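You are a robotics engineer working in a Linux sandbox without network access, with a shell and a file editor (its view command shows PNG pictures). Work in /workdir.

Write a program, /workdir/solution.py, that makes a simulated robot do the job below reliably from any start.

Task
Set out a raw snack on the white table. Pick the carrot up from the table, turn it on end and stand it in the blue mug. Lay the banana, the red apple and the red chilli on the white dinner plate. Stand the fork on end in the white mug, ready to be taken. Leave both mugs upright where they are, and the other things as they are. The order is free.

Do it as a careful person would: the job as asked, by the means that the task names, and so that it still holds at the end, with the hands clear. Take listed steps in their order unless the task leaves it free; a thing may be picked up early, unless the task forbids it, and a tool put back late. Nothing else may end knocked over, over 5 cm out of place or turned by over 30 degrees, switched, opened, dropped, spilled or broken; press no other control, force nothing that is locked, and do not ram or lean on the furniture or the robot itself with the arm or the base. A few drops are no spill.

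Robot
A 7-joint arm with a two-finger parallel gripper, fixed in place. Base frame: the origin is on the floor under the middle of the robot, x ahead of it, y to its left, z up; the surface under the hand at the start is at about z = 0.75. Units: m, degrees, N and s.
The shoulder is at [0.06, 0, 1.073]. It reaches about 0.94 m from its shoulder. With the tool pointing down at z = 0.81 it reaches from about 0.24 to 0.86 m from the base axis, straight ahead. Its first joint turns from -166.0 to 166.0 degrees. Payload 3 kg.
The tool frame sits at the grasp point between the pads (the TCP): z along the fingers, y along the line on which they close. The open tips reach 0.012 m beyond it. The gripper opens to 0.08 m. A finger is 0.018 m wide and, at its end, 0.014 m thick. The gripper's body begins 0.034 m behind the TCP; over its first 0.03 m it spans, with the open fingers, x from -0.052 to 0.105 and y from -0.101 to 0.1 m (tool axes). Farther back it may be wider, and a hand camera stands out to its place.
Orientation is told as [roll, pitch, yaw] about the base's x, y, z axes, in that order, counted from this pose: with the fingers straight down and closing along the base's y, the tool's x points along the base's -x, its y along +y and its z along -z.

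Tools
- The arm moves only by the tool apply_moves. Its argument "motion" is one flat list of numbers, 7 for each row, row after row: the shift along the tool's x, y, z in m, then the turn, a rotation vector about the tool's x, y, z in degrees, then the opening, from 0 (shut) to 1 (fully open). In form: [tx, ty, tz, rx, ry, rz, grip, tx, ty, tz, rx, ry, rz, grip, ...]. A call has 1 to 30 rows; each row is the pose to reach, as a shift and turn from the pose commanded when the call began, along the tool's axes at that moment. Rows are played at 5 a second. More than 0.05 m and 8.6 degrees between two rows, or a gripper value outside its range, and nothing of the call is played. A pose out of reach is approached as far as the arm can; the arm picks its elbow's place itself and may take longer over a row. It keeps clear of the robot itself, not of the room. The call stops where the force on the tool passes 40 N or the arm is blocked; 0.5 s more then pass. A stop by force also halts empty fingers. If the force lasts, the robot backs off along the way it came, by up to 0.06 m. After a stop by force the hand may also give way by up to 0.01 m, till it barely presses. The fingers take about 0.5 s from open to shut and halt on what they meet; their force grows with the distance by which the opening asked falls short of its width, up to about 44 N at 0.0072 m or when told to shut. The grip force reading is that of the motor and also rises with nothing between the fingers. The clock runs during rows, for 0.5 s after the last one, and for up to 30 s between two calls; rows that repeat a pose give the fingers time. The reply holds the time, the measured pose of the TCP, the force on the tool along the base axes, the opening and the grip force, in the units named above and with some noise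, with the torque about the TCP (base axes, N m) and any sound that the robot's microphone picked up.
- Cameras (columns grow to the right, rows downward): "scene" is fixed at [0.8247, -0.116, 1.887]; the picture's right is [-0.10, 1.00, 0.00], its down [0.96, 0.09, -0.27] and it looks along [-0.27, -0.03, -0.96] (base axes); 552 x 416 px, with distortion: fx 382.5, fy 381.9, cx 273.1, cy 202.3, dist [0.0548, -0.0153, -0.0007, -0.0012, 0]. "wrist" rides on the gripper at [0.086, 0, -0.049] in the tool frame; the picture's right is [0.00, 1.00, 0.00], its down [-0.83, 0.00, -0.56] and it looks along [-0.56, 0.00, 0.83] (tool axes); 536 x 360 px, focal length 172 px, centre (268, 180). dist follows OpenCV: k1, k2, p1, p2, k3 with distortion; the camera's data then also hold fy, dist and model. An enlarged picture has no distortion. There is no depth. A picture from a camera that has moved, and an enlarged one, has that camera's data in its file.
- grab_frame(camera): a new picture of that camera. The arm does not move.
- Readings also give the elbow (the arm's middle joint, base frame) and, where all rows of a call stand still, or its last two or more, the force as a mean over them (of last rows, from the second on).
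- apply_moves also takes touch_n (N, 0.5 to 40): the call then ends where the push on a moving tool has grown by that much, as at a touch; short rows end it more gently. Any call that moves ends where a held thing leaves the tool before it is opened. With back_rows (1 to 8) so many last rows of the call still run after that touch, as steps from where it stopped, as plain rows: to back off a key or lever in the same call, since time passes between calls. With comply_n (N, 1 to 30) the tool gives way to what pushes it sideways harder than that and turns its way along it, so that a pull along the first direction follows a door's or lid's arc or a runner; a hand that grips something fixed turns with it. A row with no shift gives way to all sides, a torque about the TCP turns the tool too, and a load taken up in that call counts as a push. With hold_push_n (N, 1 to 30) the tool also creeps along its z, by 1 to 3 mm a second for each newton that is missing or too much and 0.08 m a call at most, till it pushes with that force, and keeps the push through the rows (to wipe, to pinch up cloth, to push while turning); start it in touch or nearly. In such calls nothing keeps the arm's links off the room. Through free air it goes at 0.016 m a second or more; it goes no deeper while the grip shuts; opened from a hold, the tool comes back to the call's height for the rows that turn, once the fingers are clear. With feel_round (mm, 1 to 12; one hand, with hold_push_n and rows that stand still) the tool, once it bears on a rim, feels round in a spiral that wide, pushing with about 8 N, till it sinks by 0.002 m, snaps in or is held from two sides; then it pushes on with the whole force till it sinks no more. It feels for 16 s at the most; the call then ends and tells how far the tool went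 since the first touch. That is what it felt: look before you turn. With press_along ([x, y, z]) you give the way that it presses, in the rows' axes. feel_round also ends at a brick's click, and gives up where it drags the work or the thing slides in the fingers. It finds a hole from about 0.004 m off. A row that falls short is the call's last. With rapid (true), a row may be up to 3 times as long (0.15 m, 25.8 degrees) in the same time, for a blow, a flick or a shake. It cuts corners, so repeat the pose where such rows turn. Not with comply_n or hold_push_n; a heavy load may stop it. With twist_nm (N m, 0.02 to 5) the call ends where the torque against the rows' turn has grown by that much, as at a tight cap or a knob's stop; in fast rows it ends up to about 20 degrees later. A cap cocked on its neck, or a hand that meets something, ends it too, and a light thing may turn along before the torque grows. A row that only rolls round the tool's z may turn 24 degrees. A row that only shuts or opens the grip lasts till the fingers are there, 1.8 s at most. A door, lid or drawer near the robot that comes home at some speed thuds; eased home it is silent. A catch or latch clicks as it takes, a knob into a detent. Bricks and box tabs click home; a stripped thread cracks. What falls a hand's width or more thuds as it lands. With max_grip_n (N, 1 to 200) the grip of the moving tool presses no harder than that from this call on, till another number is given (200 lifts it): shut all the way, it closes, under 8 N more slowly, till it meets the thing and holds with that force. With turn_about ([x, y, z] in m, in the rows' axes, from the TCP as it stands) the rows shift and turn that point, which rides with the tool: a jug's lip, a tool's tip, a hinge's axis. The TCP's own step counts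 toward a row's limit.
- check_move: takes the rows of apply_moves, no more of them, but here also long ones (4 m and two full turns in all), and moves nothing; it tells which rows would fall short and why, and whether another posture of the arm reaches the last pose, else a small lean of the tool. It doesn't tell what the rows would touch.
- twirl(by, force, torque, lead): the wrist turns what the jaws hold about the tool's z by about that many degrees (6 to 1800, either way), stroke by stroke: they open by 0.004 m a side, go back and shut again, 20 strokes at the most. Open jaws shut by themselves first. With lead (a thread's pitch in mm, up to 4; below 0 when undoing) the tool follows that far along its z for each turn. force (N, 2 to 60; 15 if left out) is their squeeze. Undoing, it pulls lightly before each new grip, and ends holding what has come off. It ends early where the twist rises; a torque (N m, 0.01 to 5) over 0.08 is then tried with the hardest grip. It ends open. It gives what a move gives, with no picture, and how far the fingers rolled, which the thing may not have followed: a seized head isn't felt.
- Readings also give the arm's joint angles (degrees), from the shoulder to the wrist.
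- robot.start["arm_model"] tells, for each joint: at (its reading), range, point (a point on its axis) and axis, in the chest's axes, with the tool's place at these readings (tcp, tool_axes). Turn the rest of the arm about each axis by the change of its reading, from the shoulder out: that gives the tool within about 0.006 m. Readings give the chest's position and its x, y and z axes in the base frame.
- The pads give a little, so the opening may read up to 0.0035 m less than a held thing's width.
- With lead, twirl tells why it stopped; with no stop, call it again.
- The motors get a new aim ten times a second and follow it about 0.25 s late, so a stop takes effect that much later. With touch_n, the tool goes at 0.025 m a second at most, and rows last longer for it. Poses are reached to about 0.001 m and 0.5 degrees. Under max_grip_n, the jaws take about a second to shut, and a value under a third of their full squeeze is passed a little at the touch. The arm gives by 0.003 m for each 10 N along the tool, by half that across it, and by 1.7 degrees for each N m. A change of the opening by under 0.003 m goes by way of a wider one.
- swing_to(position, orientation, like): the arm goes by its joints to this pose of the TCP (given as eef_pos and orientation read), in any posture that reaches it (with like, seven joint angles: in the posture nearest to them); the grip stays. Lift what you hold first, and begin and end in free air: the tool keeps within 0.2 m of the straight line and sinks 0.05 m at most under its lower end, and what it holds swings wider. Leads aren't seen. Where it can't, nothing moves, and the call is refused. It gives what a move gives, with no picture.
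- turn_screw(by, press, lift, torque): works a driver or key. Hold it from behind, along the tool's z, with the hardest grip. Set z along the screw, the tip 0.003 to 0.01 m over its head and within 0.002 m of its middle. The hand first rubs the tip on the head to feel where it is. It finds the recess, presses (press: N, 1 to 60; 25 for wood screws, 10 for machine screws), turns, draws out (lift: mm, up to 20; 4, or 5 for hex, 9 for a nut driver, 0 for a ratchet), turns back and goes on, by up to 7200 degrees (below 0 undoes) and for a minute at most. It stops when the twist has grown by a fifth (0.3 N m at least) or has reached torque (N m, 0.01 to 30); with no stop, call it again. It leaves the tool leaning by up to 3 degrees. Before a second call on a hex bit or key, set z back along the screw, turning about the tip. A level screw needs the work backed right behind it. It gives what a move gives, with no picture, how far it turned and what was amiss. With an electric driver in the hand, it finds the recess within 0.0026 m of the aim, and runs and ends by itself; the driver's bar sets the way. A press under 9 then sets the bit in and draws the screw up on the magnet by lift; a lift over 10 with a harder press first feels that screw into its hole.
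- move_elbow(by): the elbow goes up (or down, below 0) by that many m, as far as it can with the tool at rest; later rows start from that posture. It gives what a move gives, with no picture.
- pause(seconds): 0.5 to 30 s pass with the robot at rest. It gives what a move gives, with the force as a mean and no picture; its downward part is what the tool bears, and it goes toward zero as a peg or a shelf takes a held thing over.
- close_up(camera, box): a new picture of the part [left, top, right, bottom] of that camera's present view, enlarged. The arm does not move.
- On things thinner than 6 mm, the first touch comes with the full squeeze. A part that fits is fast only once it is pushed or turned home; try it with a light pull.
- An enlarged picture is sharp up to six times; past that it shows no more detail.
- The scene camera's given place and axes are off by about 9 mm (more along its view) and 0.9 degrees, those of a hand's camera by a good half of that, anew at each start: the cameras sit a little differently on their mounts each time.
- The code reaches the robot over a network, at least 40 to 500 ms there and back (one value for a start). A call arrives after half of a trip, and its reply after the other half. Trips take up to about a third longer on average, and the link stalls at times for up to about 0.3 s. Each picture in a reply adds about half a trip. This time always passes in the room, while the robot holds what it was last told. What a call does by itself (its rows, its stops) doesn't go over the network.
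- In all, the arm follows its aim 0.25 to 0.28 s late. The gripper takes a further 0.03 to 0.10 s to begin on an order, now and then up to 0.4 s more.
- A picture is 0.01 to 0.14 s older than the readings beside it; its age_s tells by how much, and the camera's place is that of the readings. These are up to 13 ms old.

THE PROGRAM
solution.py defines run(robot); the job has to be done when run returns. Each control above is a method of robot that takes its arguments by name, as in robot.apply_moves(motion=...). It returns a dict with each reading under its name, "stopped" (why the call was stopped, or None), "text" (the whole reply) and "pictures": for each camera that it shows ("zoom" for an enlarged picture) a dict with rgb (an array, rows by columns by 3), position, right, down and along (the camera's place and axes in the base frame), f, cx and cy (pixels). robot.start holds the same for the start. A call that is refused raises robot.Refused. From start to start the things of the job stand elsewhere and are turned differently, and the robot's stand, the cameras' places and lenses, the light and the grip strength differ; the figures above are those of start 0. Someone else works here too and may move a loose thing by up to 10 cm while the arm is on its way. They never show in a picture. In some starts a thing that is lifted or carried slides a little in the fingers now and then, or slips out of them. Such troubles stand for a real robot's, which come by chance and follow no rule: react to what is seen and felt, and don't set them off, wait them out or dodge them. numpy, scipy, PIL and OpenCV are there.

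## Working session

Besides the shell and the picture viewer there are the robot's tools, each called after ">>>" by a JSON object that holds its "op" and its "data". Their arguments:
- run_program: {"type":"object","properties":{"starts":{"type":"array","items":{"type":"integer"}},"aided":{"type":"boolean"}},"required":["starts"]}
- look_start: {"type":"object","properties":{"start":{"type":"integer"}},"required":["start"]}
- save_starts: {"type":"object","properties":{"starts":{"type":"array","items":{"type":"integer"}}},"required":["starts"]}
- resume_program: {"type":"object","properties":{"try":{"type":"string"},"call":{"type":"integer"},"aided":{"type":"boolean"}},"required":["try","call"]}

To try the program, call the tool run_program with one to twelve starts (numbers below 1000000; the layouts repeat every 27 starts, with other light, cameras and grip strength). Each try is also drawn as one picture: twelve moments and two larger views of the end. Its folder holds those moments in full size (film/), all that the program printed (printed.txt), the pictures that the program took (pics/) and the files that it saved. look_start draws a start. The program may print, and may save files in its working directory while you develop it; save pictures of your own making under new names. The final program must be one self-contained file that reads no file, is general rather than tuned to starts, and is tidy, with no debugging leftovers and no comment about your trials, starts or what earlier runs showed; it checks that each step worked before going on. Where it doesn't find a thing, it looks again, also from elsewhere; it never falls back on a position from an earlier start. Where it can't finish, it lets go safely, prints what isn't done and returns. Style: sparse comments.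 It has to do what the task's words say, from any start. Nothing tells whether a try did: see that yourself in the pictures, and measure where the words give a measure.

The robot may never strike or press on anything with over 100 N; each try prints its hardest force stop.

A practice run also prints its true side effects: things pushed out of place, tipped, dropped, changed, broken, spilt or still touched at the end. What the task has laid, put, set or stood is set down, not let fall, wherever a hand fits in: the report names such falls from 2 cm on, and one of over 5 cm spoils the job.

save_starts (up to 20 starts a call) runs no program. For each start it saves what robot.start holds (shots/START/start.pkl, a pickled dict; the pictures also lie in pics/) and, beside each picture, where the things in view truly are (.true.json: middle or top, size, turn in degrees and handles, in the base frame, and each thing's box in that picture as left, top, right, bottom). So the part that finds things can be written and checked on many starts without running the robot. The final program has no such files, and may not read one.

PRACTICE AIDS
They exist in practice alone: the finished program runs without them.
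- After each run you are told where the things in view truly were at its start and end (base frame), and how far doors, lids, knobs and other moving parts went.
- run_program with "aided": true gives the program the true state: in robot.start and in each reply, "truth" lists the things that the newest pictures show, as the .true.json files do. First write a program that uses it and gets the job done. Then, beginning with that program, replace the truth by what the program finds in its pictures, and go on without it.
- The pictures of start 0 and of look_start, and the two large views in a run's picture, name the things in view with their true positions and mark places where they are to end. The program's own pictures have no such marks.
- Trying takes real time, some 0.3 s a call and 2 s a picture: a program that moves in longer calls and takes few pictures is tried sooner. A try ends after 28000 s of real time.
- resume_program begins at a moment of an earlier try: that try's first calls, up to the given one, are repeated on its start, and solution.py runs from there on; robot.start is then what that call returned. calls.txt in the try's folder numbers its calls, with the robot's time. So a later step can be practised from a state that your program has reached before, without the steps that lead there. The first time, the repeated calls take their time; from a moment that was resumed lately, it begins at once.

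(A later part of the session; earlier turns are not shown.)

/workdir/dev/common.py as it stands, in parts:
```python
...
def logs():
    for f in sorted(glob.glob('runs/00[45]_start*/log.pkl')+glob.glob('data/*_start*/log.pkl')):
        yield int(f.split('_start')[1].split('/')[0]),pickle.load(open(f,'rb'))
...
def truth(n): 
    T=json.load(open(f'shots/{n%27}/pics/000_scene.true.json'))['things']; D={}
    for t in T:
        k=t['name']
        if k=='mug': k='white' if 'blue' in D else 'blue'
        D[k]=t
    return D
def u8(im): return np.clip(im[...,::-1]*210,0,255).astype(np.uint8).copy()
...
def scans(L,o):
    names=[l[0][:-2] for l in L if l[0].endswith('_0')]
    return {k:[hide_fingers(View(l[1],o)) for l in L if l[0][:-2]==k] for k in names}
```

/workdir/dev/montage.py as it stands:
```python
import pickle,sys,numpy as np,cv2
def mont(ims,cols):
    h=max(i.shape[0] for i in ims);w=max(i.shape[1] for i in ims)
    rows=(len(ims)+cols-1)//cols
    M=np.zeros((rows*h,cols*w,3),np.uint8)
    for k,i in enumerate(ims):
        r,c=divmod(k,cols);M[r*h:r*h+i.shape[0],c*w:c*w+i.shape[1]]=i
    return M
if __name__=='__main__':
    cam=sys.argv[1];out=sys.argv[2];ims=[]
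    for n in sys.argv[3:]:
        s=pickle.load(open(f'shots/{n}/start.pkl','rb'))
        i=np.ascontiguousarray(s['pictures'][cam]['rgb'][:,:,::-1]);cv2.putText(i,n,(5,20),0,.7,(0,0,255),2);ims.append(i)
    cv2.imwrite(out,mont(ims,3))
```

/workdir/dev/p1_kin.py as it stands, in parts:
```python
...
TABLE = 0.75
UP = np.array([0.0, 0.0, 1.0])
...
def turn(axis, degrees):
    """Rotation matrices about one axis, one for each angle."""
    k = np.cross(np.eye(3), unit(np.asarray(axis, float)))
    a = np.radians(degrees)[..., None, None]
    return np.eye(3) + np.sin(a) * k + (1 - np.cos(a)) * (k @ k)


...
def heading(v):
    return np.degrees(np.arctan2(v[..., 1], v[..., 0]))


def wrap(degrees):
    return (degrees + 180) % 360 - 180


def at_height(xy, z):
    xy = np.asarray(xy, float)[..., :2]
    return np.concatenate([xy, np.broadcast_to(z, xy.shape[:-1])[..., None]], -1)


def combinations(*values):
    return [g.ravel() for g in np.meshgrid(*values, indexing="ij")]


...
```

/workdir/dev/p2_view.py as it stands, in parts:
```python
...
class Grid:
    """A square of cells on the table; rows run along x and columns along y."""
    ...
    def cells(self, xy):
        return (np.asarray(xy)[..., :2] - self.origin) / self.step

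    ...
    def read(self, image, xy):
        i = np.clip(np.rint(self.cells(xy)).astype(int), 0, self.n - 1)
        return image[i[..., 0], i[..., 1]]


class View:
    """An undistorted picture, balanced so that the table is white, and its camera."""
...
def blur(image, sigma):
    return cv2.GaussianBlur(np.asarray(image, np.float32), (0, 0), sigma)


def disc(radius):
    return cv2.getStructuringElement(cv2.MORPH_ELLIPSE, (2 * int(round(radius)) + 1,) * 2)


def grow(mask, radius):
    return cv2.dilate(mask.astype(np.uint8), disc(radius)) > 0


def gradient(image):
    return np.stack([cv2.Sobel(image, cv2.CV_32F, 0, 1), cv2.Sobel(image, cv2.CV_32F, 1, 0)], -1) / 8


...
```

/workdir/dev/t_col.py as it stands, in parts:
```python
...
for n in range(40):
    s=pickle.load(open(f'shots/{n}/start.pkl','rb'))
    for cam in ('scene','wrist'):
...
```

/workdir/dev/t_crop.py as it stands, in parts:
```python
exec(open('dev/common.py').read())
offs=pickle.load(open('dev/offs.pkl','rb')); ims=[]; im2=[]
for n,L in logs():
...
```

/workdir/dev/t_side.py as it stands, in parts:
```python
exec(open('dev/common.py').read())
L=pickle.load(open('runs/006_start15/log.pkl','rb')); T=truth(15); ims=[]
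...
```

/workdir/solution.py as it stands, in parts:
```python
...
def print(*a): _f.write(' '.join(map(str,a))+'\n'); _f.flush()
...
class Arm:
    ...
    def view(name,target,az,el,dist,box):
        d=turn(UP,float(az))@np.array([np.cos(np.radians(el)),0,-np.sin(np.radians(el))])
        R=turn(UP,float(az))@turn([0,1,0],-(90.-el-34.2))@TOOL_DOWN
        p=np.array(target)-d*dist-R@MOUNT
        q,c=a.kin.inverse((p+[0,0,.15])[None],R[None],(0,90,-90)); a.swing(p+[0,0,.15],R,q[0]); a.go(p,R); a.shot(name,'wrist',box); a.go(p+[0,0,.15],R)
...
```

View /workdir/view/a.png

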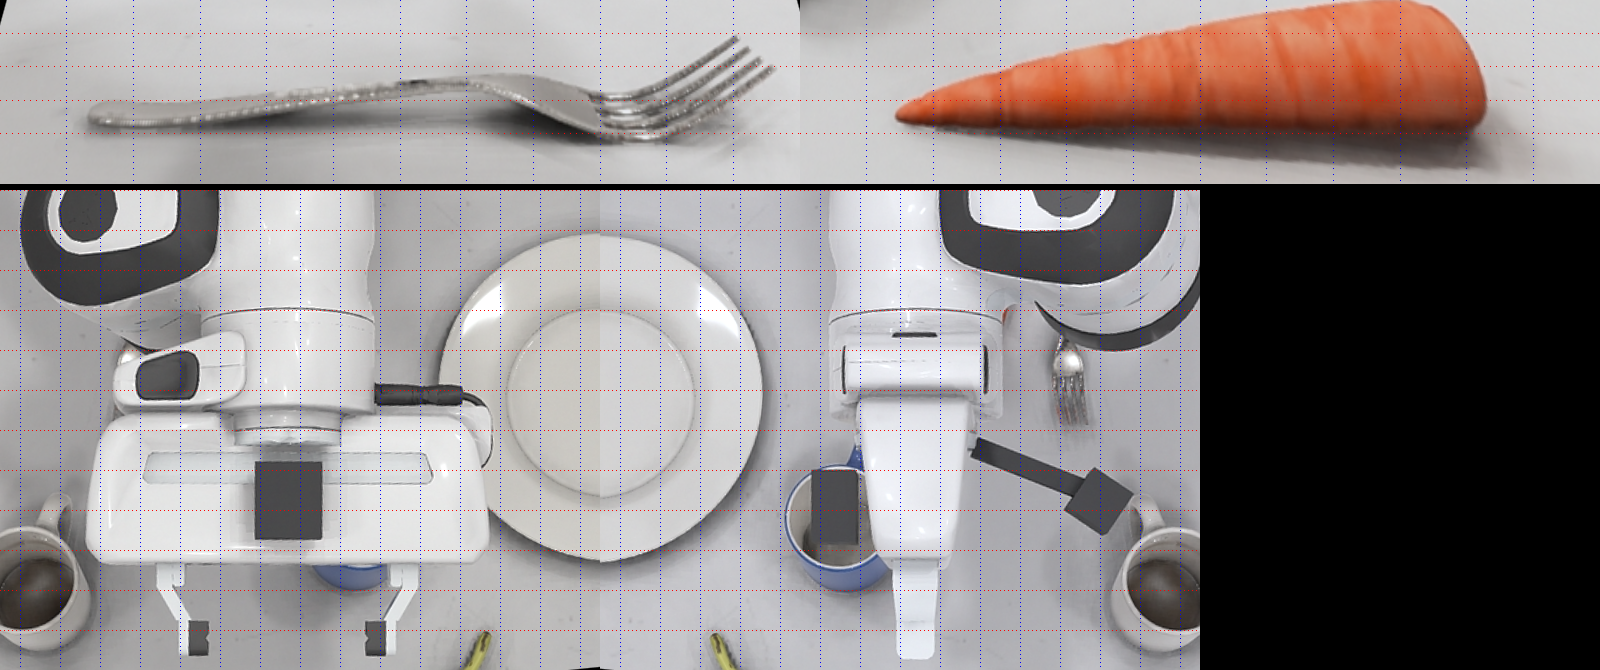

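```bash
cd /workdir; cat > dev/p3_find.py <<'E'


# ---------------------------------------------------------------- finding things

MUG_RADIUS, MUG_BORE, MUG_HEIGHT, MUG_FLOOR = 0.039, 0.034, 0.095, 0.010
PLATE_RADIUS = 0.134
PLATE_PROFILE = ([0.068, 0.084, 0.099, 0.114, 0.134], [0.0065, 0.0155, 0.0215, 0.0235, 0.025])
APPLE_RADIUS, APPLE_HEIGHT = 0.0375, 0.066
# Stations from the tines' points to the handle's end: distance, half width, height as it lies.
FORK = np.array([[0.0, 0.012, 0.027, 0.037, 0.057, 0.077, 0.097, 0.127, 0.157, 0.195],
                 [0.010, 0.011, 0.012, 0.0125, 0.012, 0.005, 0.004, 0.005, 0.006, 0.005],
                 [0.021, 0.011, 0.003, 0.003, 0.010, 0.014, 0.012, 0.008, 0.004, 0.003]])
# Hue range in degrees and least saturation.
TINTS = {"warm": (-25, 26, 0.33), "yellow": (48, 70, 0.26), "brown": (26, 70, 0.15), "blue": (-155, -120, 0.22)}
# Tint, hue range, length range and range of the greatest radius.
PRODUCE = {"banana": ("yellow", (50, 66), (0.12, 0.24), (0.012, 0.026)),
           "carrot": ("warm", (10.5, 23), (0.125, 0.2), (0.011, 0.022)),
           "chilli": ("warm", (-15, 10), (0.055, 0.13), (0.005, 0.014))}


class Thing:
    """A loose thing as a chain of balls."""

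    def __init__(self, name, spine, radii):
        self.name, self.spine, self.radii = name, np.array(spine, float), np.array(radii, float)
        self.centre = np.average(self.spine, 0, self.radii ** 2)

    def posts(self):
        """Upright cylinders (x, y, radius, top) that enclose it."""
        if self.name == "apple":
            x, y, z = self.centre
            return np.array([[x, y, APPLE_RADIUS, z + 0.017], [x, y, 0.03, z + APPLE_HEIGHT / 2]])
        thick = np.minimum(self.radii, 0.003) if self.name == "fork" else self.radii
        return np.column_stack([self.spine[:, :2], self.radii, self.spine[:, 2] + thick])


class Mug:
    def __init__(self, name, xy, handle):
        self.name, self.centre, self.handle = name, at_height(xy, TABLE + MUG_HEIGHT), handle

    def posts(self):
        grip = [[*(self.centre + self.handle * r)[:2], 0.011, TABLE + top]
                for r, top in ((0.047, 0.09), (0.058, 0.088), (0.069, 0.08))]
        return np.array([[*self.centre[:2], MUG_RADIUS + 0.001, self.centre[2]]] + grip)


class Plate:
    name = "plate"

    def __init__(self, xy):
        self.centre = at_height(xy, TABLE + PLATE_PROFILE[1][-1])

    def posts(self):
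        return np.zeros((0, 4))

    def floor(self, points):
        r = np.linalg.norm(points[..., :2] - self.centre[:2], axis=-1)
        return TABLE + np.interp(r, *PLATE_PROFILE, right=0.0)


def tinted(view, tint):
    hue, saturation, value = cv2.split(cv2.cvtColor(blur(view.rgb, 0.6), cv2.COLOR_RGB2HSV))
    if tint == "dark":
        return np.float32(value < 0.28)
    low, high, least = TINTS[tint]
    return np.float32((wrap(hue) > low) & (wrap(hue) < high) & (saturation > least) & (value > 0.2))


def steel(flat, step):
    """How much each cell stands out, thin and grey, from what lies around it."""
    grey = np.clip(flat.mean(2) * 200, 0, 255).astype(np.uint8)
    around = cv2.medianBlur(grey, 2 * int(0.027 / step) + 1).astype(np.float32)
    other = (np.ptp(flat, axis=2) > 0.2) | (ndimage.uniform_filter(flat.max(2), 3) < 0.22)
    return np.minimum(np.abs(grey - around) / 36, 1) * ~grow(other, 0.002 / step)


def components(mask, least):
    labels, _ = ndimage.label(mask)
    return [labels == k + 1 for k in np.flatnonzero(np.bincount(labels.ravel())[1:] >= least)]


def summit(score, cell):
    """A peak's place between the cells."""
    i, j = np.clip(cell, 1, len(score) - 2)
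    lines = score[i - 1:i + 2, j], score[i, j - 1:j + 2]
    return np.array([i, j]) + [np.clip((a - c) / (2 * (a - 2 * b + c) - 1e-9), -1, 1) for a, b, c in lines]


class Sight:
    """What one or more views show of a square of the table."""

    def __init__(self, views, centre, half, step=0.0015):
        self.views, self.grid, self.masks = views, Grid(centre, half, step), {}

    def layers(self, z, tint=None):
        if tint and tint not in self.masks:
            self.masks[tint] = [tinted(v, tint) for v in self.views]
        images = self.masks[tint] if tint else [None] * len(self.views)
        flats, seen = zip(*[v.flat(self.grid, z, i) for v, i in zip(self.views, images)])
        return np.array(flats), np.array(seen)

    def share(self, z, tint):
        flats, seen = self.layers(z, tint)
        return (flats * seen).sum(0) / np.maximum(seen.sum(0), 1)

    def find(self, name):
        if name == "plate":
            return self.plate()
        if name.endswith("mug"):
            return self.mugs().get(name)
        return {"apple": self.apple, "fork": self.fork}[name]() if name not in PRODUCE else self.produce(name)

    def hue(self, mask, z):
        flats, seen = self.layers(z)
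        colour = np.median(flats[seen & mask], 0)
        return wrap(cv2.cvtColor(colour[None, None], cv2.COLOR_RGB2HSV)[0, 0, 0])

    def whole(self, mask, z):
        """Whether a patch lies in full view, not cut off by the edge of what is seen."""
        seen = np.pad(self.layers(z, "warm")[1].any(0)[1:-1, 1:-1], 1)
        return seen[grow(mask, 2)].all()

    def balls(self, z):
        warm = ndimage.binary_fill_holes(self.share(z, "warm") > 0.5)
        return cv2.morphologyEx(warm.astype(np.uint8), cv2.MORPH_OPEN, disc(0.024 / self.grid.step)) > 0

    def apple(self):
        z = TABLE + APPLE_HEIGHT / 2 + 0.003
        for patch in components(self.balls(z), np.pi * (0.028 / self.grid.step) ** 2):
            radius = self.grid.step * np.sqrt(patch.sum() / np.pi)
            if radius < 0.048 and self.hue(patch, z) < 13 and self.whole(patch, z):
                xy = self.grid.xy(np.argwhere(patch).mean(0))
                return Thing("apple", [at_height(xy, TABLE + APPLE_HEIGHT / 2)], [APPLE_RADIUS])
        return None

    def produce(self, name):
        """The banana, carrot or chilli, its spine running from the thinner end to the thicker."""
        tint, hues, lengths, radii = PRODUCE[name]
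        z, step = TABLE + np.mean(radii) - 0.001, self.grid.step
        mask = self.share(z, tint) > 0.5
        if tint == "warm":
            mask &= ~grow(self.balls(z), 0.002 / step)
        mask = ndimage.binary_fill_holes(ndimage.binary_closing(mask, disc(0.002 / step)))
        for patch in sorted(components(mask, 4e-4 / step ** 2), key=np.sum, reverse=True):
            points, depth = self.grid.xy(np.argwhere(patch)), ndimage.distance_transform_edt(patch) * step
            along = points @ np.linalg.eigh(np.cov(points.T))[1][:, 1]
            if not (lengths[0] < np.ptp(along) < lengths[1] and radii[0] < depth.max() < radii[1]
                    and hues[0] < self.hue(patch, z) < hues[1] and self.whole(patch, z)):
                continue
            along = along if np.median(along) > (along.max() + along.min()) / 2 else -along
            stations = np.linspace(along.min() + 0.003, along.max() - 0.003, int(np.ptp(along) / 0.008))
            spine = np.array([points[np.abs(along - s) < 0.004].mean(0) for s in stations])
            thick = np.maximum(ndimage.map_coordinates(depth, self.grid.cells(spine).T, order=1), 0.003)
            return Thing(name, at_height(spine, TABLE + thick), thick)
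        return None

    def edge_field(self, z):
        """Direction of the edges at a height, as doubled angles, whatever their contrast."""
        flats, seen = self.layers(z)
        fields = []
        for flat, inside in zip(flats, seen):
            gx, gy = np.moveaxis(gradient(blur(flat, 0.0011 / self.grid.step)), -1, 0) * 0.001 / self.grid.step
            strength = (gx * gx + gy * gy).sum(2) + 3 * 0.004 ** 2
            fields.append(np.array([(gx * gx - gy * gy).sum(2), 2 * (gx * gy).sum(2)]) / strength * ~grow(~inside, 2))
        return np.float32(np.mean(fields, 0))

    def rings(self, field, radius, width):
        """Places where the edges run round a circle of this radius, best first, with their scores."""
        ring = Grid([0, 0], self.grid.step * int((radius + 3 * width) / self.grid.step), self.grid.step).all()
        weight = np.exp(-0.5 * ((np.linalg.norm(ring, axis=-1) - radius) / width) ** 2)
        angle = 2 * np.radians(heading(ring))
        score = sum(cv2.filter2D(f, -1, np.float32(k * weight / weight.sum()), borderType=cv2.BORDER_CONSTANT)
                    for f, k in zip(field, (np.cos(angle), np.sin(angle))))
        peaks = np.argwhere((score == ndimage.maximum_filter(score, int(0.05 / self.grid.step))) & (score > 0.1))
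        return sorted(((score[tuple(c)], self.grid.xy(summit(score, c))) for c in peaks), key=lambda s: -s[0])

    def plate(self):
        z = TABLE + PLATE_PROFILE[1][-1]
        for score, xy in self.rings(self.edge_field(z), PLATE_RADIUS, 0.002)[:1]:
            self.score = score
            return Plate(xy) if score > 0.25 else None

    def mugs(self):
        z, found = TABLE + MUG_HEIGHT, {}
        flats, seen = self.layers(z)
        blue = self.share(z, "blue")
        self.notes = []
        for score, xy in self.rings(self.edge_field(z), MUG_RADIUS - 0.0025, 0.0022)[:8]:
            r = np.linalg.norm(self.grid.all() - xy, axis=-1)
            if score < 0.3:
                break
            inner = flats[seen & (r < 0.03)]
            plain = np.mean((np.ptp(inner, axis=1) < 0.135) & (inner.max(1) > 0.2))
            wall = blue[(r > 0.036) & (r < 0.048)].mean()
            self.notes.append((xy, score, plain, wall, np.median(inner)))
            if score > 0.42 and plain > 0.45 and wall < 0.6:
                name = "blue mug" if wall > 0.03 else "white mug"
                if name not in found:
                    found[name] = Mug(name, xy, self.handle(xy))
        return found

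    def handle(self, xy):
        """The way that a mug's handle points: two parallel edges running outward."""
        angles = np.arange(0.0, 360, 3)
        out, side = combinations(np.arange(0.046, 0.068, 0.002), [-0.007, -0.006, 0.006, 0.007])
        spots = xy + (turn(UP, angles)[:, :2, :2] @ np.array([out, side])).transpose(0, 2, 1)
        cos, sin = (self.grid.read(f, spots).mean(1) for f in self.edge_field(TABLE + 0.08))
        score = -cos * np.cos(np.radians(2 * angles)) - sin * np.sin(np.radians(2 * angles))
        return turn(UP, angles[ndimage.uniform_filter1d(score, 3, mode="wrap").argmax()])[:, 0]

    def fork_fit(self, evidence, places, angles, spacing):
        """How well the fork's outline fits at each place and angle; the worse of head and handle counts most."""
        s = np.arange(0.004, 0.195, spacing)
        half = np.interp(s, FORK[0], FORK[1])
        parts = []
        for part in (s < 0.07, s >= 0.07):
            sides = [half * k for k in (-0.7, 0, 0.7)] + [k * (half + d) for k in (-1, 1) for d in (0.004, 0.008)]
            local = np.array([[s[part] - 0.0975, side[part]] for side in sides])
            spots = places[:, None, None] + np.moveaxis(turn(UP, angles)[:, None, :2, :2] @ local, 2, -1)
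            values = self.grid.read(evidence, spots).mean(2)
            parts.append(values[:, :3].mean(1) - values[:, 3:].mean(1))
        return 0.6 * np.minimum(*parts) + 0.4 * np.maximum(*parts)

    def fork_evidence(self):
        flats, seen = self.layers(TABLE + 0.009)
        return np.sum([steel(f, self.grid.step) * s for f, s in zip(flats, seen)], 0) / np.maximum(seen.sum(0), 1)

    def fork(self):
        evidence = self.fork_evidence()
        rough, stride = blur(evidence, 0.0018 / self.grid.step), int(round(0.003 / self.grid.step))
        places = self.grid.xy(np.argwhere(rough[::stride, ::stride] > 0.25) * stride)
        if not len(places):
            return None
        scores = np.array([self.fork_fit(rough, places, np.full(len(places), a), 0.016) for a in np.arange(0.0, 360, 4)])
        best = []
        fine = blur(evidence, 0.0008 / self.grid.step)
        for k in np.argsort(-scores.max(0))[:40:4]:
            xy, angle = places[k], 4.0 * scores[:, k].argmax()
            for reach in (1, 0.5, 0.25):
                along, across, swing = combinations(*[np.linspace(-r, r, 5) * reach for r in (0.012, 0.003, 2.5)])
                tried = xy + np.column_stack([along, across]) @ turn(UP, angle)[:2, :2].T
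                fit = self.fork_fit(fine, tried, angle + swing, 0.003)
                xy, angle = tried[fit.argmax()], angle + swing[fit.argmax()]
            best.append((fit.max(), angle, xy))
        score, angle, xy = max(best, key=lambda b: b[0])
        self.score = score
        s = np.linspace(0, FORK[0, -1], 27)
        spine = at_height(xy + np.outer(s - 0.0975, turn(UP, angle)[:2, 0]), TABLE + np.interp(s, FORK[0], FORK[2]))
        return Thing("fork", spine, np.interp(s, FORK[0], FORK[1])) if score > 0.33 else None

    def clutter(self):
        """Posts that enclose all dark or coloured things; each one's widest level is where the views agree."""
        levels, step, posts = TABLE + np.arange(-0.009, 0.125, 0.005), self.grid.step, []
        for tint in ("dark", "brown", "warm", "blue"):
            agreed, claimed, solid = [], [], []
            for z in levels:
                flats, seen = self.layers(z, tint)
                votes, voters = ((flats > 0.5) & seen).sum(0), seen.sum(0)
                solid.append((votes == voters) & (votes > 0))
                agreed.append(solid[-1] & (voters > 1))
                claimed.append((votes > 0) & (voters > 1))
            agreed, claimed, solid = np.array(agreed), np.array(claimed), np.array(solid)
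            core = cv2.morphologyEx(agreed.any(0).astype(np.uint8), cv2.MORPH_OPEN, disc(0.005 / step))
            for patch in components(core, 3e-4 / step ** 2):
                near = grow(patch, 0.01 / step)
                overlap = agreed[:, near].sum(1) / np.maximum(claimed[:, near].sum(1), 1)
                k = overlap.argmax()
                if k < 2 or overlap[k] < 0.5:
                    continue
                labels, _ = ndimage.label(solid[k])
                outline = np.isin(labels, labels[patch & solid[k]])
                outline = ndimage.binary_fill_holes(cv2.morphologyEx(np.uint8(outline), cv2.MORPH_CLOSE, disc(0.006 / step)))
                depth, widest = ndimage.distance_transform_edt(outline) * step, levels[k] - TABLE
                # A wide dark outline is a vessel's rim; a colour high up belongs to something taller still.
                vessel, tall = tint == "dark" and depth.max() > 0.04, tint == "brown" and widest > 0.055
                top = levels[k] + (0.002 if vessel else 0.06 if tall else min(widest, depth.max()))
                left = depth.copy()
                while left.max() > max(0.004, 0.3 * depth.max()):
                    cell = np.unravel_index(left.argmax(), left.shape)
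                    posts.append([*self.grid.xy(cell), depth[cell] + (0.02 if tall else 0.002), top])
                    cv2.circle(left, cell[::-1], int(depth[cell] / step * 0.9), 0, -1)
        return np.array(posts).reshape(-1, 4)


def mosaic(pictures):
    """One large picture from enlarged parts of the same view."""
    f = pictures[0]["f"]
    spans = np.array([[[-p["cx"], -p["cy"]], np.array(p["rgb"].shape[1::-1]) - [p["cx"], p["cy"]]]
                      for p in pictures]) * np.array([f / p["f"] for p in pictures])[:, None, None]
    low, size = spans[:, 0].min(0), np.ptp(spans.reshape(-1, 2), axis=0).astype(int)
    rgb = np.zeros((size[1], size[0], 3), np.uint8)
    for picture, span in zip(pictures, spans):
        scale, shift = f / picture["f"], span[0] - low
        warp = np.array([[scale, 0, shift[0]], [0, scale, shift[1]]])
        cv2.warpAffine(picture["rgb"], warp, tuple(size), rgb, borderMode=cv2.BORDER_TRANSPARENT)
    return dict(pictures[0], rgb=rgb, cx=-low[0], cy=-low[1])
E
cat >> dev/common.py <<'E'
NAMES=['plate','blue mug','white mug','apple','banana','carrot','chilli','fork']
def true_xy(T,name):
    t=T[{'plate':'dinner plate','blue mug':'blue','white mug':'white'}.get(name,name)]; c=np.array(t['centre'][:2])
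    if 'mug' in name: c=c-.019*(turn(UP,t['yaw'])[:2,0])
    return c,t
def err(T,name,th):
    if th is None: return 'NONE'
    c,t=true_xy(T,name); x=th.centre[:2]; extra=''
    if name in('fork','carrot'):
        x=(th.spine[0]+th.spine[-1])[:2]/2; d=turn(UP,t['yaw'])[:2,:2]; e=(x-c)@d*1000
        return f"{e[0]:.0f},{e[1]:.0f},{wrap(heading(th.spine[0]-th.spine[-1])-t['yaw']+(180 if name=='carrot' else 0)):.0f}°"
    if 'mug' in name: extra=f",{wrap(heading(th.handle)-t['yaw']):.0f}°"
    return f"{np.linalg.norm(x-c)*1000:.1f}"+extra
E
cat > dev/t_find.py <<'E'
exec(open('dev/common.py').read())
offs=pickle.load(open('dev/offs.pkl','rb')); np.set_printoptions(precision=2,suppress=True)
for n,L in logs():
    S=scans(L,offs[n]); T=truth(n); keys=list(S); out=[]; t0=time.time()
    for name,k in zip(['carrot','blue mug','banana','plate','apple','chilli','fork','white mug'],keys):
        s=Sight(S[k],true_xy(T,name)[0],.27); th=s.find(name); out.append(f"{name[:4]} {err(T,name,th)}"+(f" ({s.score:.2f})" if hasattr(s,'score') else ''))
    print(n,'W',' | '.join(out),round(time.time()-t0,1))
    tiles=[l[1] for l in L if l[0].startswith('tile')]; v=View(mosaic(tiles)); mid=v.position+v.axes[:,2]*(TABLE-v.position[2])/v.axes[2,2]; out=[]; t0=time.time()
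    for name in NAMES:
        s=Sight([v],mid,.7,.002); th=s.find(name); out.append(f"{name[:4]} {err(T,name,th)}"+(f" ({s.score:.2f})" if hasattr(s,'score') else ''))
        if name=='blue mug': notes=s.notes
    print(n,'S',' | '.join(out),round(time.time()-t0,1)); print('     ',*[np.array(x[1:]) for x in notes])
E
python3 dev/t_find.py
```

```text
0 W carr 5,2,-1° | blue 1.8,2° | bana 2.4 | plat 0.7 (0.82) | appl 1.6 | chil 4.5 | fork 0,-0,1° (0.57) | whit 1.5,-1° 3.8
0 S plat 40.6 (0.81) | blue 30.9,-1° | whit 28.4,2° | appl 29.8 | bana 33.1 | carr -33,15,-1° | chil 25.9 | fork 28,-2,0° (0.69) 7.8
      [0.91 0.   0.   0.31] [0.88 1.   0.   0.45] [0.87 0.97 0.84 0.77] [0.83 1.   0.23 0.62] [0.78 1.   0.   0.62] [0.77 0.   0.   0.93] [0.74 0.06 0.   0.62] [0.72 1.   0.   0.3 ]
5 W carr 4,1,-1° | blue 1.6,0° | bana 2.1 | plat 0.9 (0.87) | appl 0.2 | chil 4.0 | fork 1,0,-1° (0.60) | whit 1.0,2° 3.2
5 S plat 11.7 (0.84) | blue 13.9,0° | whit 15.4,-1° | appl 14.1 | bana 15.3 | carr -7,13,-1° | chil 16.1 | fork -0,-10,0° (0.67) 6.7
      [0.94 0.   0.   0.34] [0.93 1.   0.78 0.78] [0.9  1.   0.   0.44] [0.84 1.   0.26 0.64] [0.8  1.   0.   0.43] [0.73 0.01 0.   0.64] [0.63 0.03 0.   0.57] [0.54 0.05 0.   0.66]
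10 W carr 3,2,-0° | blue 1.1,1° | bana 2.4 | plat 1.1 (0.75) | appl 0.6 | chil 4.3 | fork -17,1,1° (0.37) | whit 2.4,3° 2.5
10 S plat 35.5 (0.84) | blue 26.2,1° | whit 26.9,-3° | appl 27.7 | bana 33.1 | carr -22,15,1° | chil 34.4 | fork -35,24,1° (0.65) 6.6
      [0.93 0.97 0.75 0.75] [0.92 0.   0.   0.35] [0.89 1.   0.   0.54] [0.87 1.   0.09 0.63] [0.77 0.01 0.   0.91] [0.74 0.   0.   0.62] [0.73 1.   0.   0.65] [0.67 1.   0.   0.27]
11 W carr 4,1,-1° | blue 2.0,0° | bana 2.4 | plat 0.3 (0.78) | appl 0.8 | chil 5.0 | fork -2,1,-0° (0.57) | whit 1.6,0° 3.2
11 S plat 18.5 (0.86) | blue 16.1,0° | whit 17.5,0° | appl 15.7 | bana 15.7 | carr -14,11,0° | chil 17.9 | fork -25,8,0° (0.78) 7.7
      [0.94 0.95 0.79 0.76] [0.88 1.   0.   0.46] [0.86 1.   0.08 0.56] [0.86 0.   0.   0.36] [0.74 0.01 0.   0.62] [0.74 0.02 0.   0.91] [0.71 1.   0.   0.65] [0.65 0.02 0.   0.68]
12 W carr 5,2,-0° | blue 1.8,0° | bana 3.0 | plat 1.1 (0.87) | appl 1.0 | chil 4.2 | fork -3,2,-0° (0.65) | whit 0.9,-1° 3.0
12 S plat 5.6 (0.86) | blue 3.6,0° | whit 5.9,-1° | appl 5.7 | bana 3.1 | carr -3,-3,-3° | chil 2.0 | fork -3,9,-1° (0.69) 8.7
      [0.92 1.   0.81 0.74] [0.9  0.   0.   0.34] [0.88 1.   0.   0.44] [0.85 1.   0.1  0.61] [0.76 0.   0.   0.9 ] [0.75 1.   0.   0.59] [0.73 0.05 0.   0.57] [0.73 1.   0.   0.26]
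14 W carr 4,0,-1° | blue 1.4,-1° | bana 1.7 | plat 0.9 (0.86) | appl 0.7 | chil 4.3 | fork 0,-1,-1° (0.59) | whit 0.9,0° 4.0
14 S plat 22.8 (0.87) | blue 20.7,2° | whit 17.1,-3° | appl 21.1 | bana 21.0 | carr -0,23,-2° | chil 28.0 | fork 174,-181,6° (0.66) 9.6
      [0.92 1.   0.73 0.8 ] [0.89 0.96 0.   0.39] [0.87 0.98 0.37 0.53] [0.81 0.   0.   0.36] [0.75 1.   0.   0.53] [0.62 0.03 0.   0.89] [0.59 0.06 0.   0.55] [0.57 0.54 0.   0.46]
2 W carr 5,0,-0° | blue 1.8,1° | bana 3.0 | plat 0.3 (0.88) | appl 1.1 | chil 3.4 | fork 104,-375,-32° (0.66) | whit 1.6,1° 3.5
2 S plat 13.6 (0.79) | blue 6.9,1° | whit 6.0,1° | appl 6.7 | bana 8.6 | carr -6,7,0° | chil 11.5 | fork 934,634,151° (0.58) 7.1
      [0.93 0.   0.   0.36] [0.93 1.   0.75 0.77] [0.88 1.   0.12 0.64] [0.83 0.99 0.   0.44] [0.76 0.01 0.   0.92] [0.75 1.   0.   0.62] [0.73 0.04 0.   0.62] [0.67 0.   0.   0.65]
20 W carr 5,2,-1° | blue 1.6,0° | bana 2.6 | plat 0.5 (0.88) | appl 1.4 | chil 4.3 | fork 2,1,-0° (0.53) | whit 1.7,-2° 3.0
20 S plat 9.7 (0.88) | blue 4.6,0° | whit 12.9,1° | appl 7.3 | bana 0.5 | carr -1,-7,-2° | chil 10.2 | fork 10,9,-0° (0.64) 8.1
      [0.9  1.   0.82 0.76] [0.88 1.   0.   0.41] [0.83 0.   0.   0.35] [0.81 0.01 0.   0.6 ] [0.77 0.99 0.14 0.58] [0.76 0.   0.   0.87] [0.73 1.   0.   0.32] [0.7 1.  0.  0.6]
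23 W carr 3,1,-0° | blue 1.8,-1° | bana 2.4 | plat 0.7 (0.88) | appl 0.9 | chil 3.8 | fork 2,-2,-0° (0.53) | whit 0.8,-1° 3.8
23 S plat 25.4 (0.87) | blue 20.2,-1° | whit 16.4,-1° | appl 16.6 | bana 23.0 | carr -9,-15,-0° | chil 21.2 | fork 8,15,-1° (0.61) 9.0
      [0.94 1.   0.76 0.79] [0.9  0.   0.   0.37] [0.89 1.   0.   0.45] [0.89 1.   0.06 0.64] [0.79 0.01 0.   0.64] [0.77 1.   0.   0.62] [0.74 0.01 0.   0.92] [0.73 1.   0.   0.34]
25 W carr 4,1,-1° | blue 0.8,-1° | bana 2.3 | plat 0.9 (0.84) | appl 0.6 | chil 5.2 | fork -0,2,1° (0.60) | whit 1.6,-1° 4.6
25 S plat 16.0 (0.83) | blue 15.8,2° | whit 17.4,-1° | appl 18.2 | bana 17.0 | carr -11,9,-1° | chil 16.9 | fork 17,-5,2° (0.66) 8.8
      [0.94 1.   0.74 0.76] [0.93 0.   0.   0.34] [0.92 1.   0.   0.41] [0.9  1.   0.04 0.59] [0.78 0.   0.   0.89] [0.75 0.   0.   0.62] [0.68 0.98 0.   0.52] [0.61 1.   0.   0.25]
```

```bash
cd /workdir; cat > dev/t_f2.py <<'E'
exec(open('dev/common.py').read())
offs=pickle.load(open('dev/offs.pkl','rb')); ims=[]
for n,L in logs():
    if n not in (2,14,10): continue
    S=scans(L,offs[n]); T=truth(n); keys=list(S)
    tiles=[l[1] for l in L if l[0].startswith('tile')]; v=View(mosaic(tiles)); mid=v.position+v.axes[:,2]*(TABLE-v.position[2])/v.axes[2,2]
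    for s in ([Sight(S[keys[6]],true_xy(T,'fork')[0],.27)] if n!=14 else [])+([Sight([v],mid,.7,.002)] if n!=10 else []):
        th=s.fork(); f,ok=s.layers(.76); im=u8(f[0]*ok[0][...,None]); ev=(s.fork_evidence()*255).astype(np.uint8)[...,None].repeat(3,2)
        for p in th.spine[::2]: cv2.circle(ev,tuple(np.rint(s.grid.cells(p)[::-1]).astype(int)),1,(0,0,255),-1)
        ims+=[cv2.resize(i,(400,400),interpolation=cv2.INTER_AREA) for i in (im,ev)]
cv2.imwrite('view/a.png',mont(ims,4))
E
python3 dev/t_f2.py
```

```text
(no output)
```

View /workdir/view/a.png

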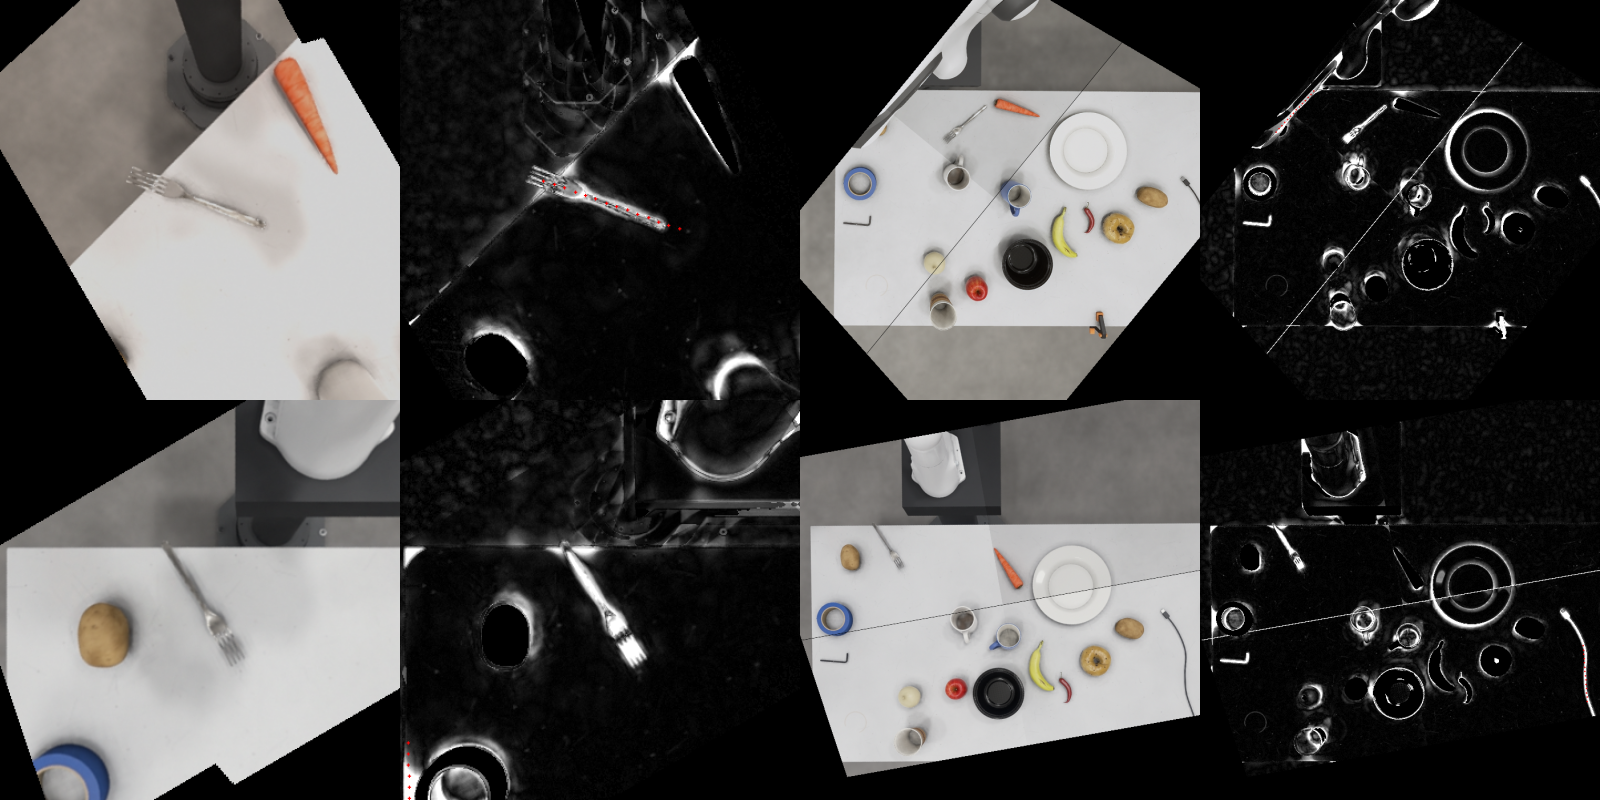

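```bash
cd /workdir; python3 - <<'E'
s=open('dev/p3_find.py').read()
a=s.index('    def fork_fit'); b=s.index('    def clutter')
s=s[:a]+'''    def fork_fit(self, grey, places, angles, spacing):
        """How well a wide head and a narrow handle stand out from plain flanks, and end where they should."""
        s = np.arange(-0.018, 0.214, spacing)
        half = np.interp(s, FORK[0], FORK[1])
        sides = [k * half + d for k, d in ((-0.7, 0), (0, 0), (0.7, 0), (-1, -0.004), (1, 0.004), (-1, -0.01), (1, 0.01))]
        local = np.array([[s - FORK[0, -1] / 2, side] for side in sides])
        spots = places[:, None, None] + np.moveaxis(turn(UP, angles)[:, None, :2, :2] @ local, 2, -1)
        values = self.grid.read(grey, spots)
        inside, near, far = values[:, :3], values[:, 3:5], values[:, 5:]
        contrast = np.minimum(np.abs(inside[:, :, None] - far[:, None]).min(2) / 0.14, 1)
        contrast *= np.clip((inside.min(1, keepdims=True) - 0.2) / 0.2, 0, 1)
        head = contrast[:, :, (s > 0) & (s < 0.062)].mean(2).min(1)
        handle = contrast[:, :, (s > 0.075) & (s < FORK[0, -1])].mean((1, 2))
        beyond = contrast[:, :, (s < 0) | (s > FORK[0, -1])].mean((1, 2))
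        rough = np.minimum(np.abs(near - far) / 0.3, 1).mean((1, 2))
        dim = np.clip(0.8 - far.mean((1, 2)), 0, 1)
        return 0.6 * np.minimum(head, handle) + 0.4 * np.maximum(head, handle) - 0.4 * beyond - 0.7 * rough - 2 * dim

    def fork(self):
        flats, seen = self.layers(TABLE + 0.009)
        flat = (flats * seen[..., None]).sum(0) / np.maximum(seen.sum(0), 1)[..., None]
        grey = np.pad(np.where(np.ptp(flat, axis=2) < 0.2, flat.mean(2), 0)[1:-1, 1:-1], 1).astype(np.float32)
        step, stride = self.grid.step, int(round(0.003 / self.grid.step))
        rough, fine = blur(grey, 0.0016 / step), blur(grey, 0.0008 / step)
        around = cv2.morphologyEx(rough, cv2.MORPH_CLOSE, disc(0.012 / step))
        likely = (around - rough > 0.05) & (around > 0.65) & (rough > 0.25)
        places = self.grid.xy(np.argwhere(likely[::stride, ::stride]) * stride)
        if not len(places):
            return None
        scores = np.array([self.fork_fit(rough, places, np.full(1, a), 0.0116) for a in np.arange(0.0, 360, 4)])
        best, left = [], scores.max(0)
        for _ in range(8):
            k = left.argmax()
            xy, angle = places[k], 4.0 * scores[:, k].argmax()
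            left[np.linalg.norm(places - xy, axis=1) < 0.015] = -9
            for reach in (1, 0.5, 0.25):
                along, across, swing = combinations(*[np.linspace(-r, r, 5) * reach for r in (0.012, 0.003, 2.5)])
                tried = xy + np.column_stack([along, across]) @ turn(UP, angle)[:2, :2].T
                fit = self.fork_fit(fine, tried, angle + swing, 0.002)
                xy, angle = tried[fit.argmax()], angle + swing[fit.argmax()]
            best.append((fit.max(), angle, xy))
        score, angle, xy = max(best, key=lambda b: b[0])
        self.score, self.second = score, max([b[0] for b in best if np.linalg.norm(b[2] - xy) > 0.1] + [-1])
        s = np.linspace(0, FORK[0, -1], 27)
        spine = xy + np.outer(s - FORK[0, -1] / 2, turn(UP, angle)[:2, 0])
        fork = Thing("fork", at_height(spine, TABLE + np.interp(s, FORK[0], FORK[2])), np.interp(s, FORK[0], FORK[1]))
        return fork if score > 0.33 else None

'''+s[b:]
a=s.index('def steel'); b=s.index('def components'); s=s[:a]+s[b:]
a=s.index('    def mugs'); b=s.index('    def handle')
s=s[:a]+'''    def mugs(self):
        """Mugs are bright rims of the right size round a plain, darker hollow."""
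        z, found = TABLE + MUG_HEIGHT, {}
        flats, seen = self.layers(z)
        flat = (flats * seen[..., None]).sum(0) / np.maximum(seen.sum(0), 1)[..., None]
        blue = self.share(z - 0.008, "blue")
        spokes = turn(UP, np.arange(0.0, 360, 6))[:, :2, 0]
        self.notes = []
        for score, xy in self.rings(self.edge_field(z), MUG_RADIUS - 0.0025, 0.0022)[:12]:
            def ring(image, *radii):
                return self.grid.read(image, xy + np.multiply.outer(radii, spokes))

            rim, inner = ring(flat, 0.0355, 0.0365, 0.0375).min(2).max(0), ring(flat, 0.031, 0.032).mean((0, 2))
            hollow = ring(flat, 0.01, 0.02, 0.03)
            plain, wall = np.mean(np.ptp(hollow, axis=2) < 0.135), ring(blue, 0.04, 0.043, 0.046).mean()
            handle = self.handle(xy)
            grip = self.grid.read(blue, xy + np.outer([0.048, 0.054, 0.06, 0.066], handle[:2])).mean()
            if plain > 0.45 and wall < 0.6 and score > .35: self.notes.append((xy, score, np.median(rim), np.median(rim - inner), wall, grip))
            if score > 0.45 and np.median(rim) > 0.65 and np.median(rim - inner) > 0.07 and plain > 0.45 and wall < 0.6:
                name = "blue mug" if grip > 0.45 or wall > 0.12 else "white mug"
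                found.setdefault(name, Mug(name, xy, handle))
        return found

'''+s[b:]
s=s[:s.index('\n\ndef mosaic')]
s=s.replace("return np.float32(np.mean(fields, 0))","return np.float32(np.sum(fields, 0) / max(seen.sum(0).max(), 1))")
open('dev/p3_find.py','w').write(s)
E
cat >> dev/common.py <<'E'
def undist(p):
    K=np.array([[p['f'],0,p['cx']-.5],[0,p['fy'],p['cy']-.5],[0,0,1]]); K2=K.copy(); K2[1,1]=p['f']
    return dict(p,rgb=cv2.undistort(p['rgb'],K,np.array(p['dist'],float),None,K2))
def aim(v): return v.position+v.axes[:,2]*(TABLE-v.position[2])/v.axes[2,2]
E
cat > dev/t_find.py <<'E'
exec(open('dev/common.py').read())
offs=pickle.load(open('dev/offs.pkl','rb')); np.set_printoptions(precision=2,suppress=True)
from collections import defaultdict
N=defaultdict(list)
def notes(s,T,tag):
    for x in s.notes:
        k=[m for m in ('blue mug','white mug') if np.linalg.norm(true_xy(T,m)[0]-x[0])<.05]; N[tag+(k[0] if k else 'other')].append(x[1:])
def fk(s): return f" ({s.score:.2f}/{s.second:.2f})" if hasattr(s,'second') else ''
for n,L in logs():
    S=scans(L,offs[n]); T=truth(n); keys=list(S); out=[]; t0=time.time()
    for name,k in zip(['carrot','blue mug','banana','plate','apple','chilli','fork','white mug'],keys):
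        s=Sight(S[k],true_xy(T,name)[0],.27); th=s.find(name)
        if name in('fork','blue mug','white mug'): out.append(f"{name[:4]} {err(T,name,th)}"+fk(s))
        if 'mug' in name: notes(s,T,'W')
    v=View(undist([l[1] for l in L if l[0]=='scene'][0])); s=Sight([v],aim(v),.7,.002); th=s.fork(); 
    print(n,'W',' | '.join(out),'  S',err(T,'fork',th),fk(s),round(time.time()-t0,1))
for n in range(40):
    v=View(undist(pickle.load(open(f'shots/{n}/start.pkl','rb'))['pictures']['scene'])); T=truth(n); out=[]
    s=Sight([v],aim(v),.7,.002)
    for name in NAMES:
        th=s.find(name)
        if th is None: out.append(name+' NONE')
        elif np.linalg.norm(th.centre[:2]-true_xy(T,name)[0])>.06: out.append(name+' WRONG')
    notes(s,T,'S'); print(n,*out,fk(s),end=';  ')
for k,v in N.items(): print('\n',k,len(v),np.min(v,0),np.percentile(v,10,axis=0),np.percentile(v,90,axis=0),np.max(v,0),end='')
E
python3 dev/t_find.py
```

```text
0 W blue 1.8,2° | fork 3,1,1° (0.71/0.25) | whit 1.5,-1°   S 42,-2,-0°  (0.76/0.49) 6.9
5 W blue 1.6,0° | fork 3,2,1° (0.67/0.37) | whit 1.0,2°   S 10,-11,0°  (0.73/0.53) 5.8
10 W blue 1.1,1° | fork 1,-3,0° (0.65/0.23) | whit 2.4,3°   S -11,24,-1°  (0.75/0.35) 4.5
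11 W blue 2.0,0° | fork 1,-0,0° (0.73/0.42) | whit 1.6,0°   S -16,8,-0°  (0.79/0.47) 4.8
12 W blue 1.8,0° | fork 1,2,0° (0.76/0.44) | whit 0.9,-1°   S -1,8,0°  (0.75/0.41) 6.1
14 W blue 1.4,-1° | fork 3,-2,-1° (0.72/0.52) | whit 0.9,0°   S 19,13,-1°  (0.65/0.45) 6.0
2 W blue 1.8,1° | fork 3,0,0° (0.74/-1.00) | whit 1.6,1°   S -1,3,1°  (0.75/0.53) 5.7
20 W blue 1.6,0° | fork 3,0,1° (0.72/0.42) | whit 1.7,-2°   S 8,8,-1°  (0.83/0.43) 6.1
23 W blue 1.8,-1° | fork 3,-3,-0° (0.71/0.46) | whit 0.8,-1°   S 12,15,-0°  (0.74/0.37) 4.9
25 W blue 0.8,-1° | fork 1,3,0° (0.77/0.46) | whit 1.6,-1°   S 14,-6,2°  (0.78/0.54) 5.8
0 blue mug NONE fork WRONG  (0.77/0.48);  1  (0.80/0.45);  2 blue mug NONE  (0.73/0.53);  3  (0.76/0.48);  4 white mug WRONG  (0.76/0.49);  5  (0.71/0.53);  6  (0.61/0.51);  7 fork WRONG  (0.75/0.48);  8  (0.83/0.56);  9  (0.75/0.41);  10  (0.72/0.46);  11  (0.78/0.41);  12  (0.75/0.40);  13  (0.72/0.51);  14 fork WRONG  (0.71/0.67);  15  (0.85/0.60);  16 plate WRONG  (0.75/0.50);  17  (0.84/0.52);  18  (0.71/0.51);  19 blue mug NONE banana NONE  (0.62/0.53);  20 blue mug NONE fork WRONG  (0.43/0.43);  21  (0.79/0.50);  22 carrot NONE  (0.75/0.52);  23  (0.71/0.52);  24  (0.80/0.40);  25  (0.77/0.57);  26  (0.83/0.53);  27 blue mug NONE  (0.77/0.47);  28 carrot NONE fork WRONG  (0.50/0.44);  29 fork WRONG  (0.69/0.44);  30 blue mug NONE  (0.81/0.51);  31  (0.82/0.46);  32  (0.78/0.50);  33 blue mug NONE  (0.80/0.37);  34 white mug WRONG  (0.74/0.55);  35  (0.58/0.43);  36  (0.72/0.42);  37  (0.74/0.34);  38  (0.58/0.46);  39  (0.82/0.52);  
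 Wblue mug 13 [0.35 0.81 0.2  0.07 0.  ] [0.62 0.9  0.24 0.07 0.83] [0.87 0.94 0.34 0.23 0.95] [0.88 0.97 0.37 0.29 1.  ]
 Wwhite mug 15 [0.37 0.9  0.26 0.   0.  ] [0.63 0.93 0.28 0.   0.  ] [0.88 0.99 0.42 0.   0.  ] [0.9  1.02 0.42 0.   0.  ]
 Wother 6 [ 0.35  0.19 -0.09  0.    0.  ] [ 0.35  0.2  -0.06  0.    0.  ] [0.51 0.55 0.02 0.32 0.41] [0.58 0.59 0.03 0.35 0.65]
 Swhite mug 40 [0.44 0.81 0.22 0.   0.  ] [0.84 0.87 0.23 0.   0.  ] [0.9  0.95 0.39 0.   0.  ] [0.91 0.96 0.41 0.   0.  ]
 Sother 166 [ 0.37  0.14 -0.23  0.    0.  ] [ 0.41  0.21 -0.06  0.    0.  ] [0.77 0.9  0.08 0.   0.  ] [0.85 1.09 0.44 0.39 0.6 ]
 Sblue mug 39 [0.67 0.68 0.06 0.   0.  ] [0.7  0.74 0.08 0.   0.58] [0.81 0.88 0.19 0.28 1.  ] [0.84 0.91 0.24 0.37 1.  ]
```

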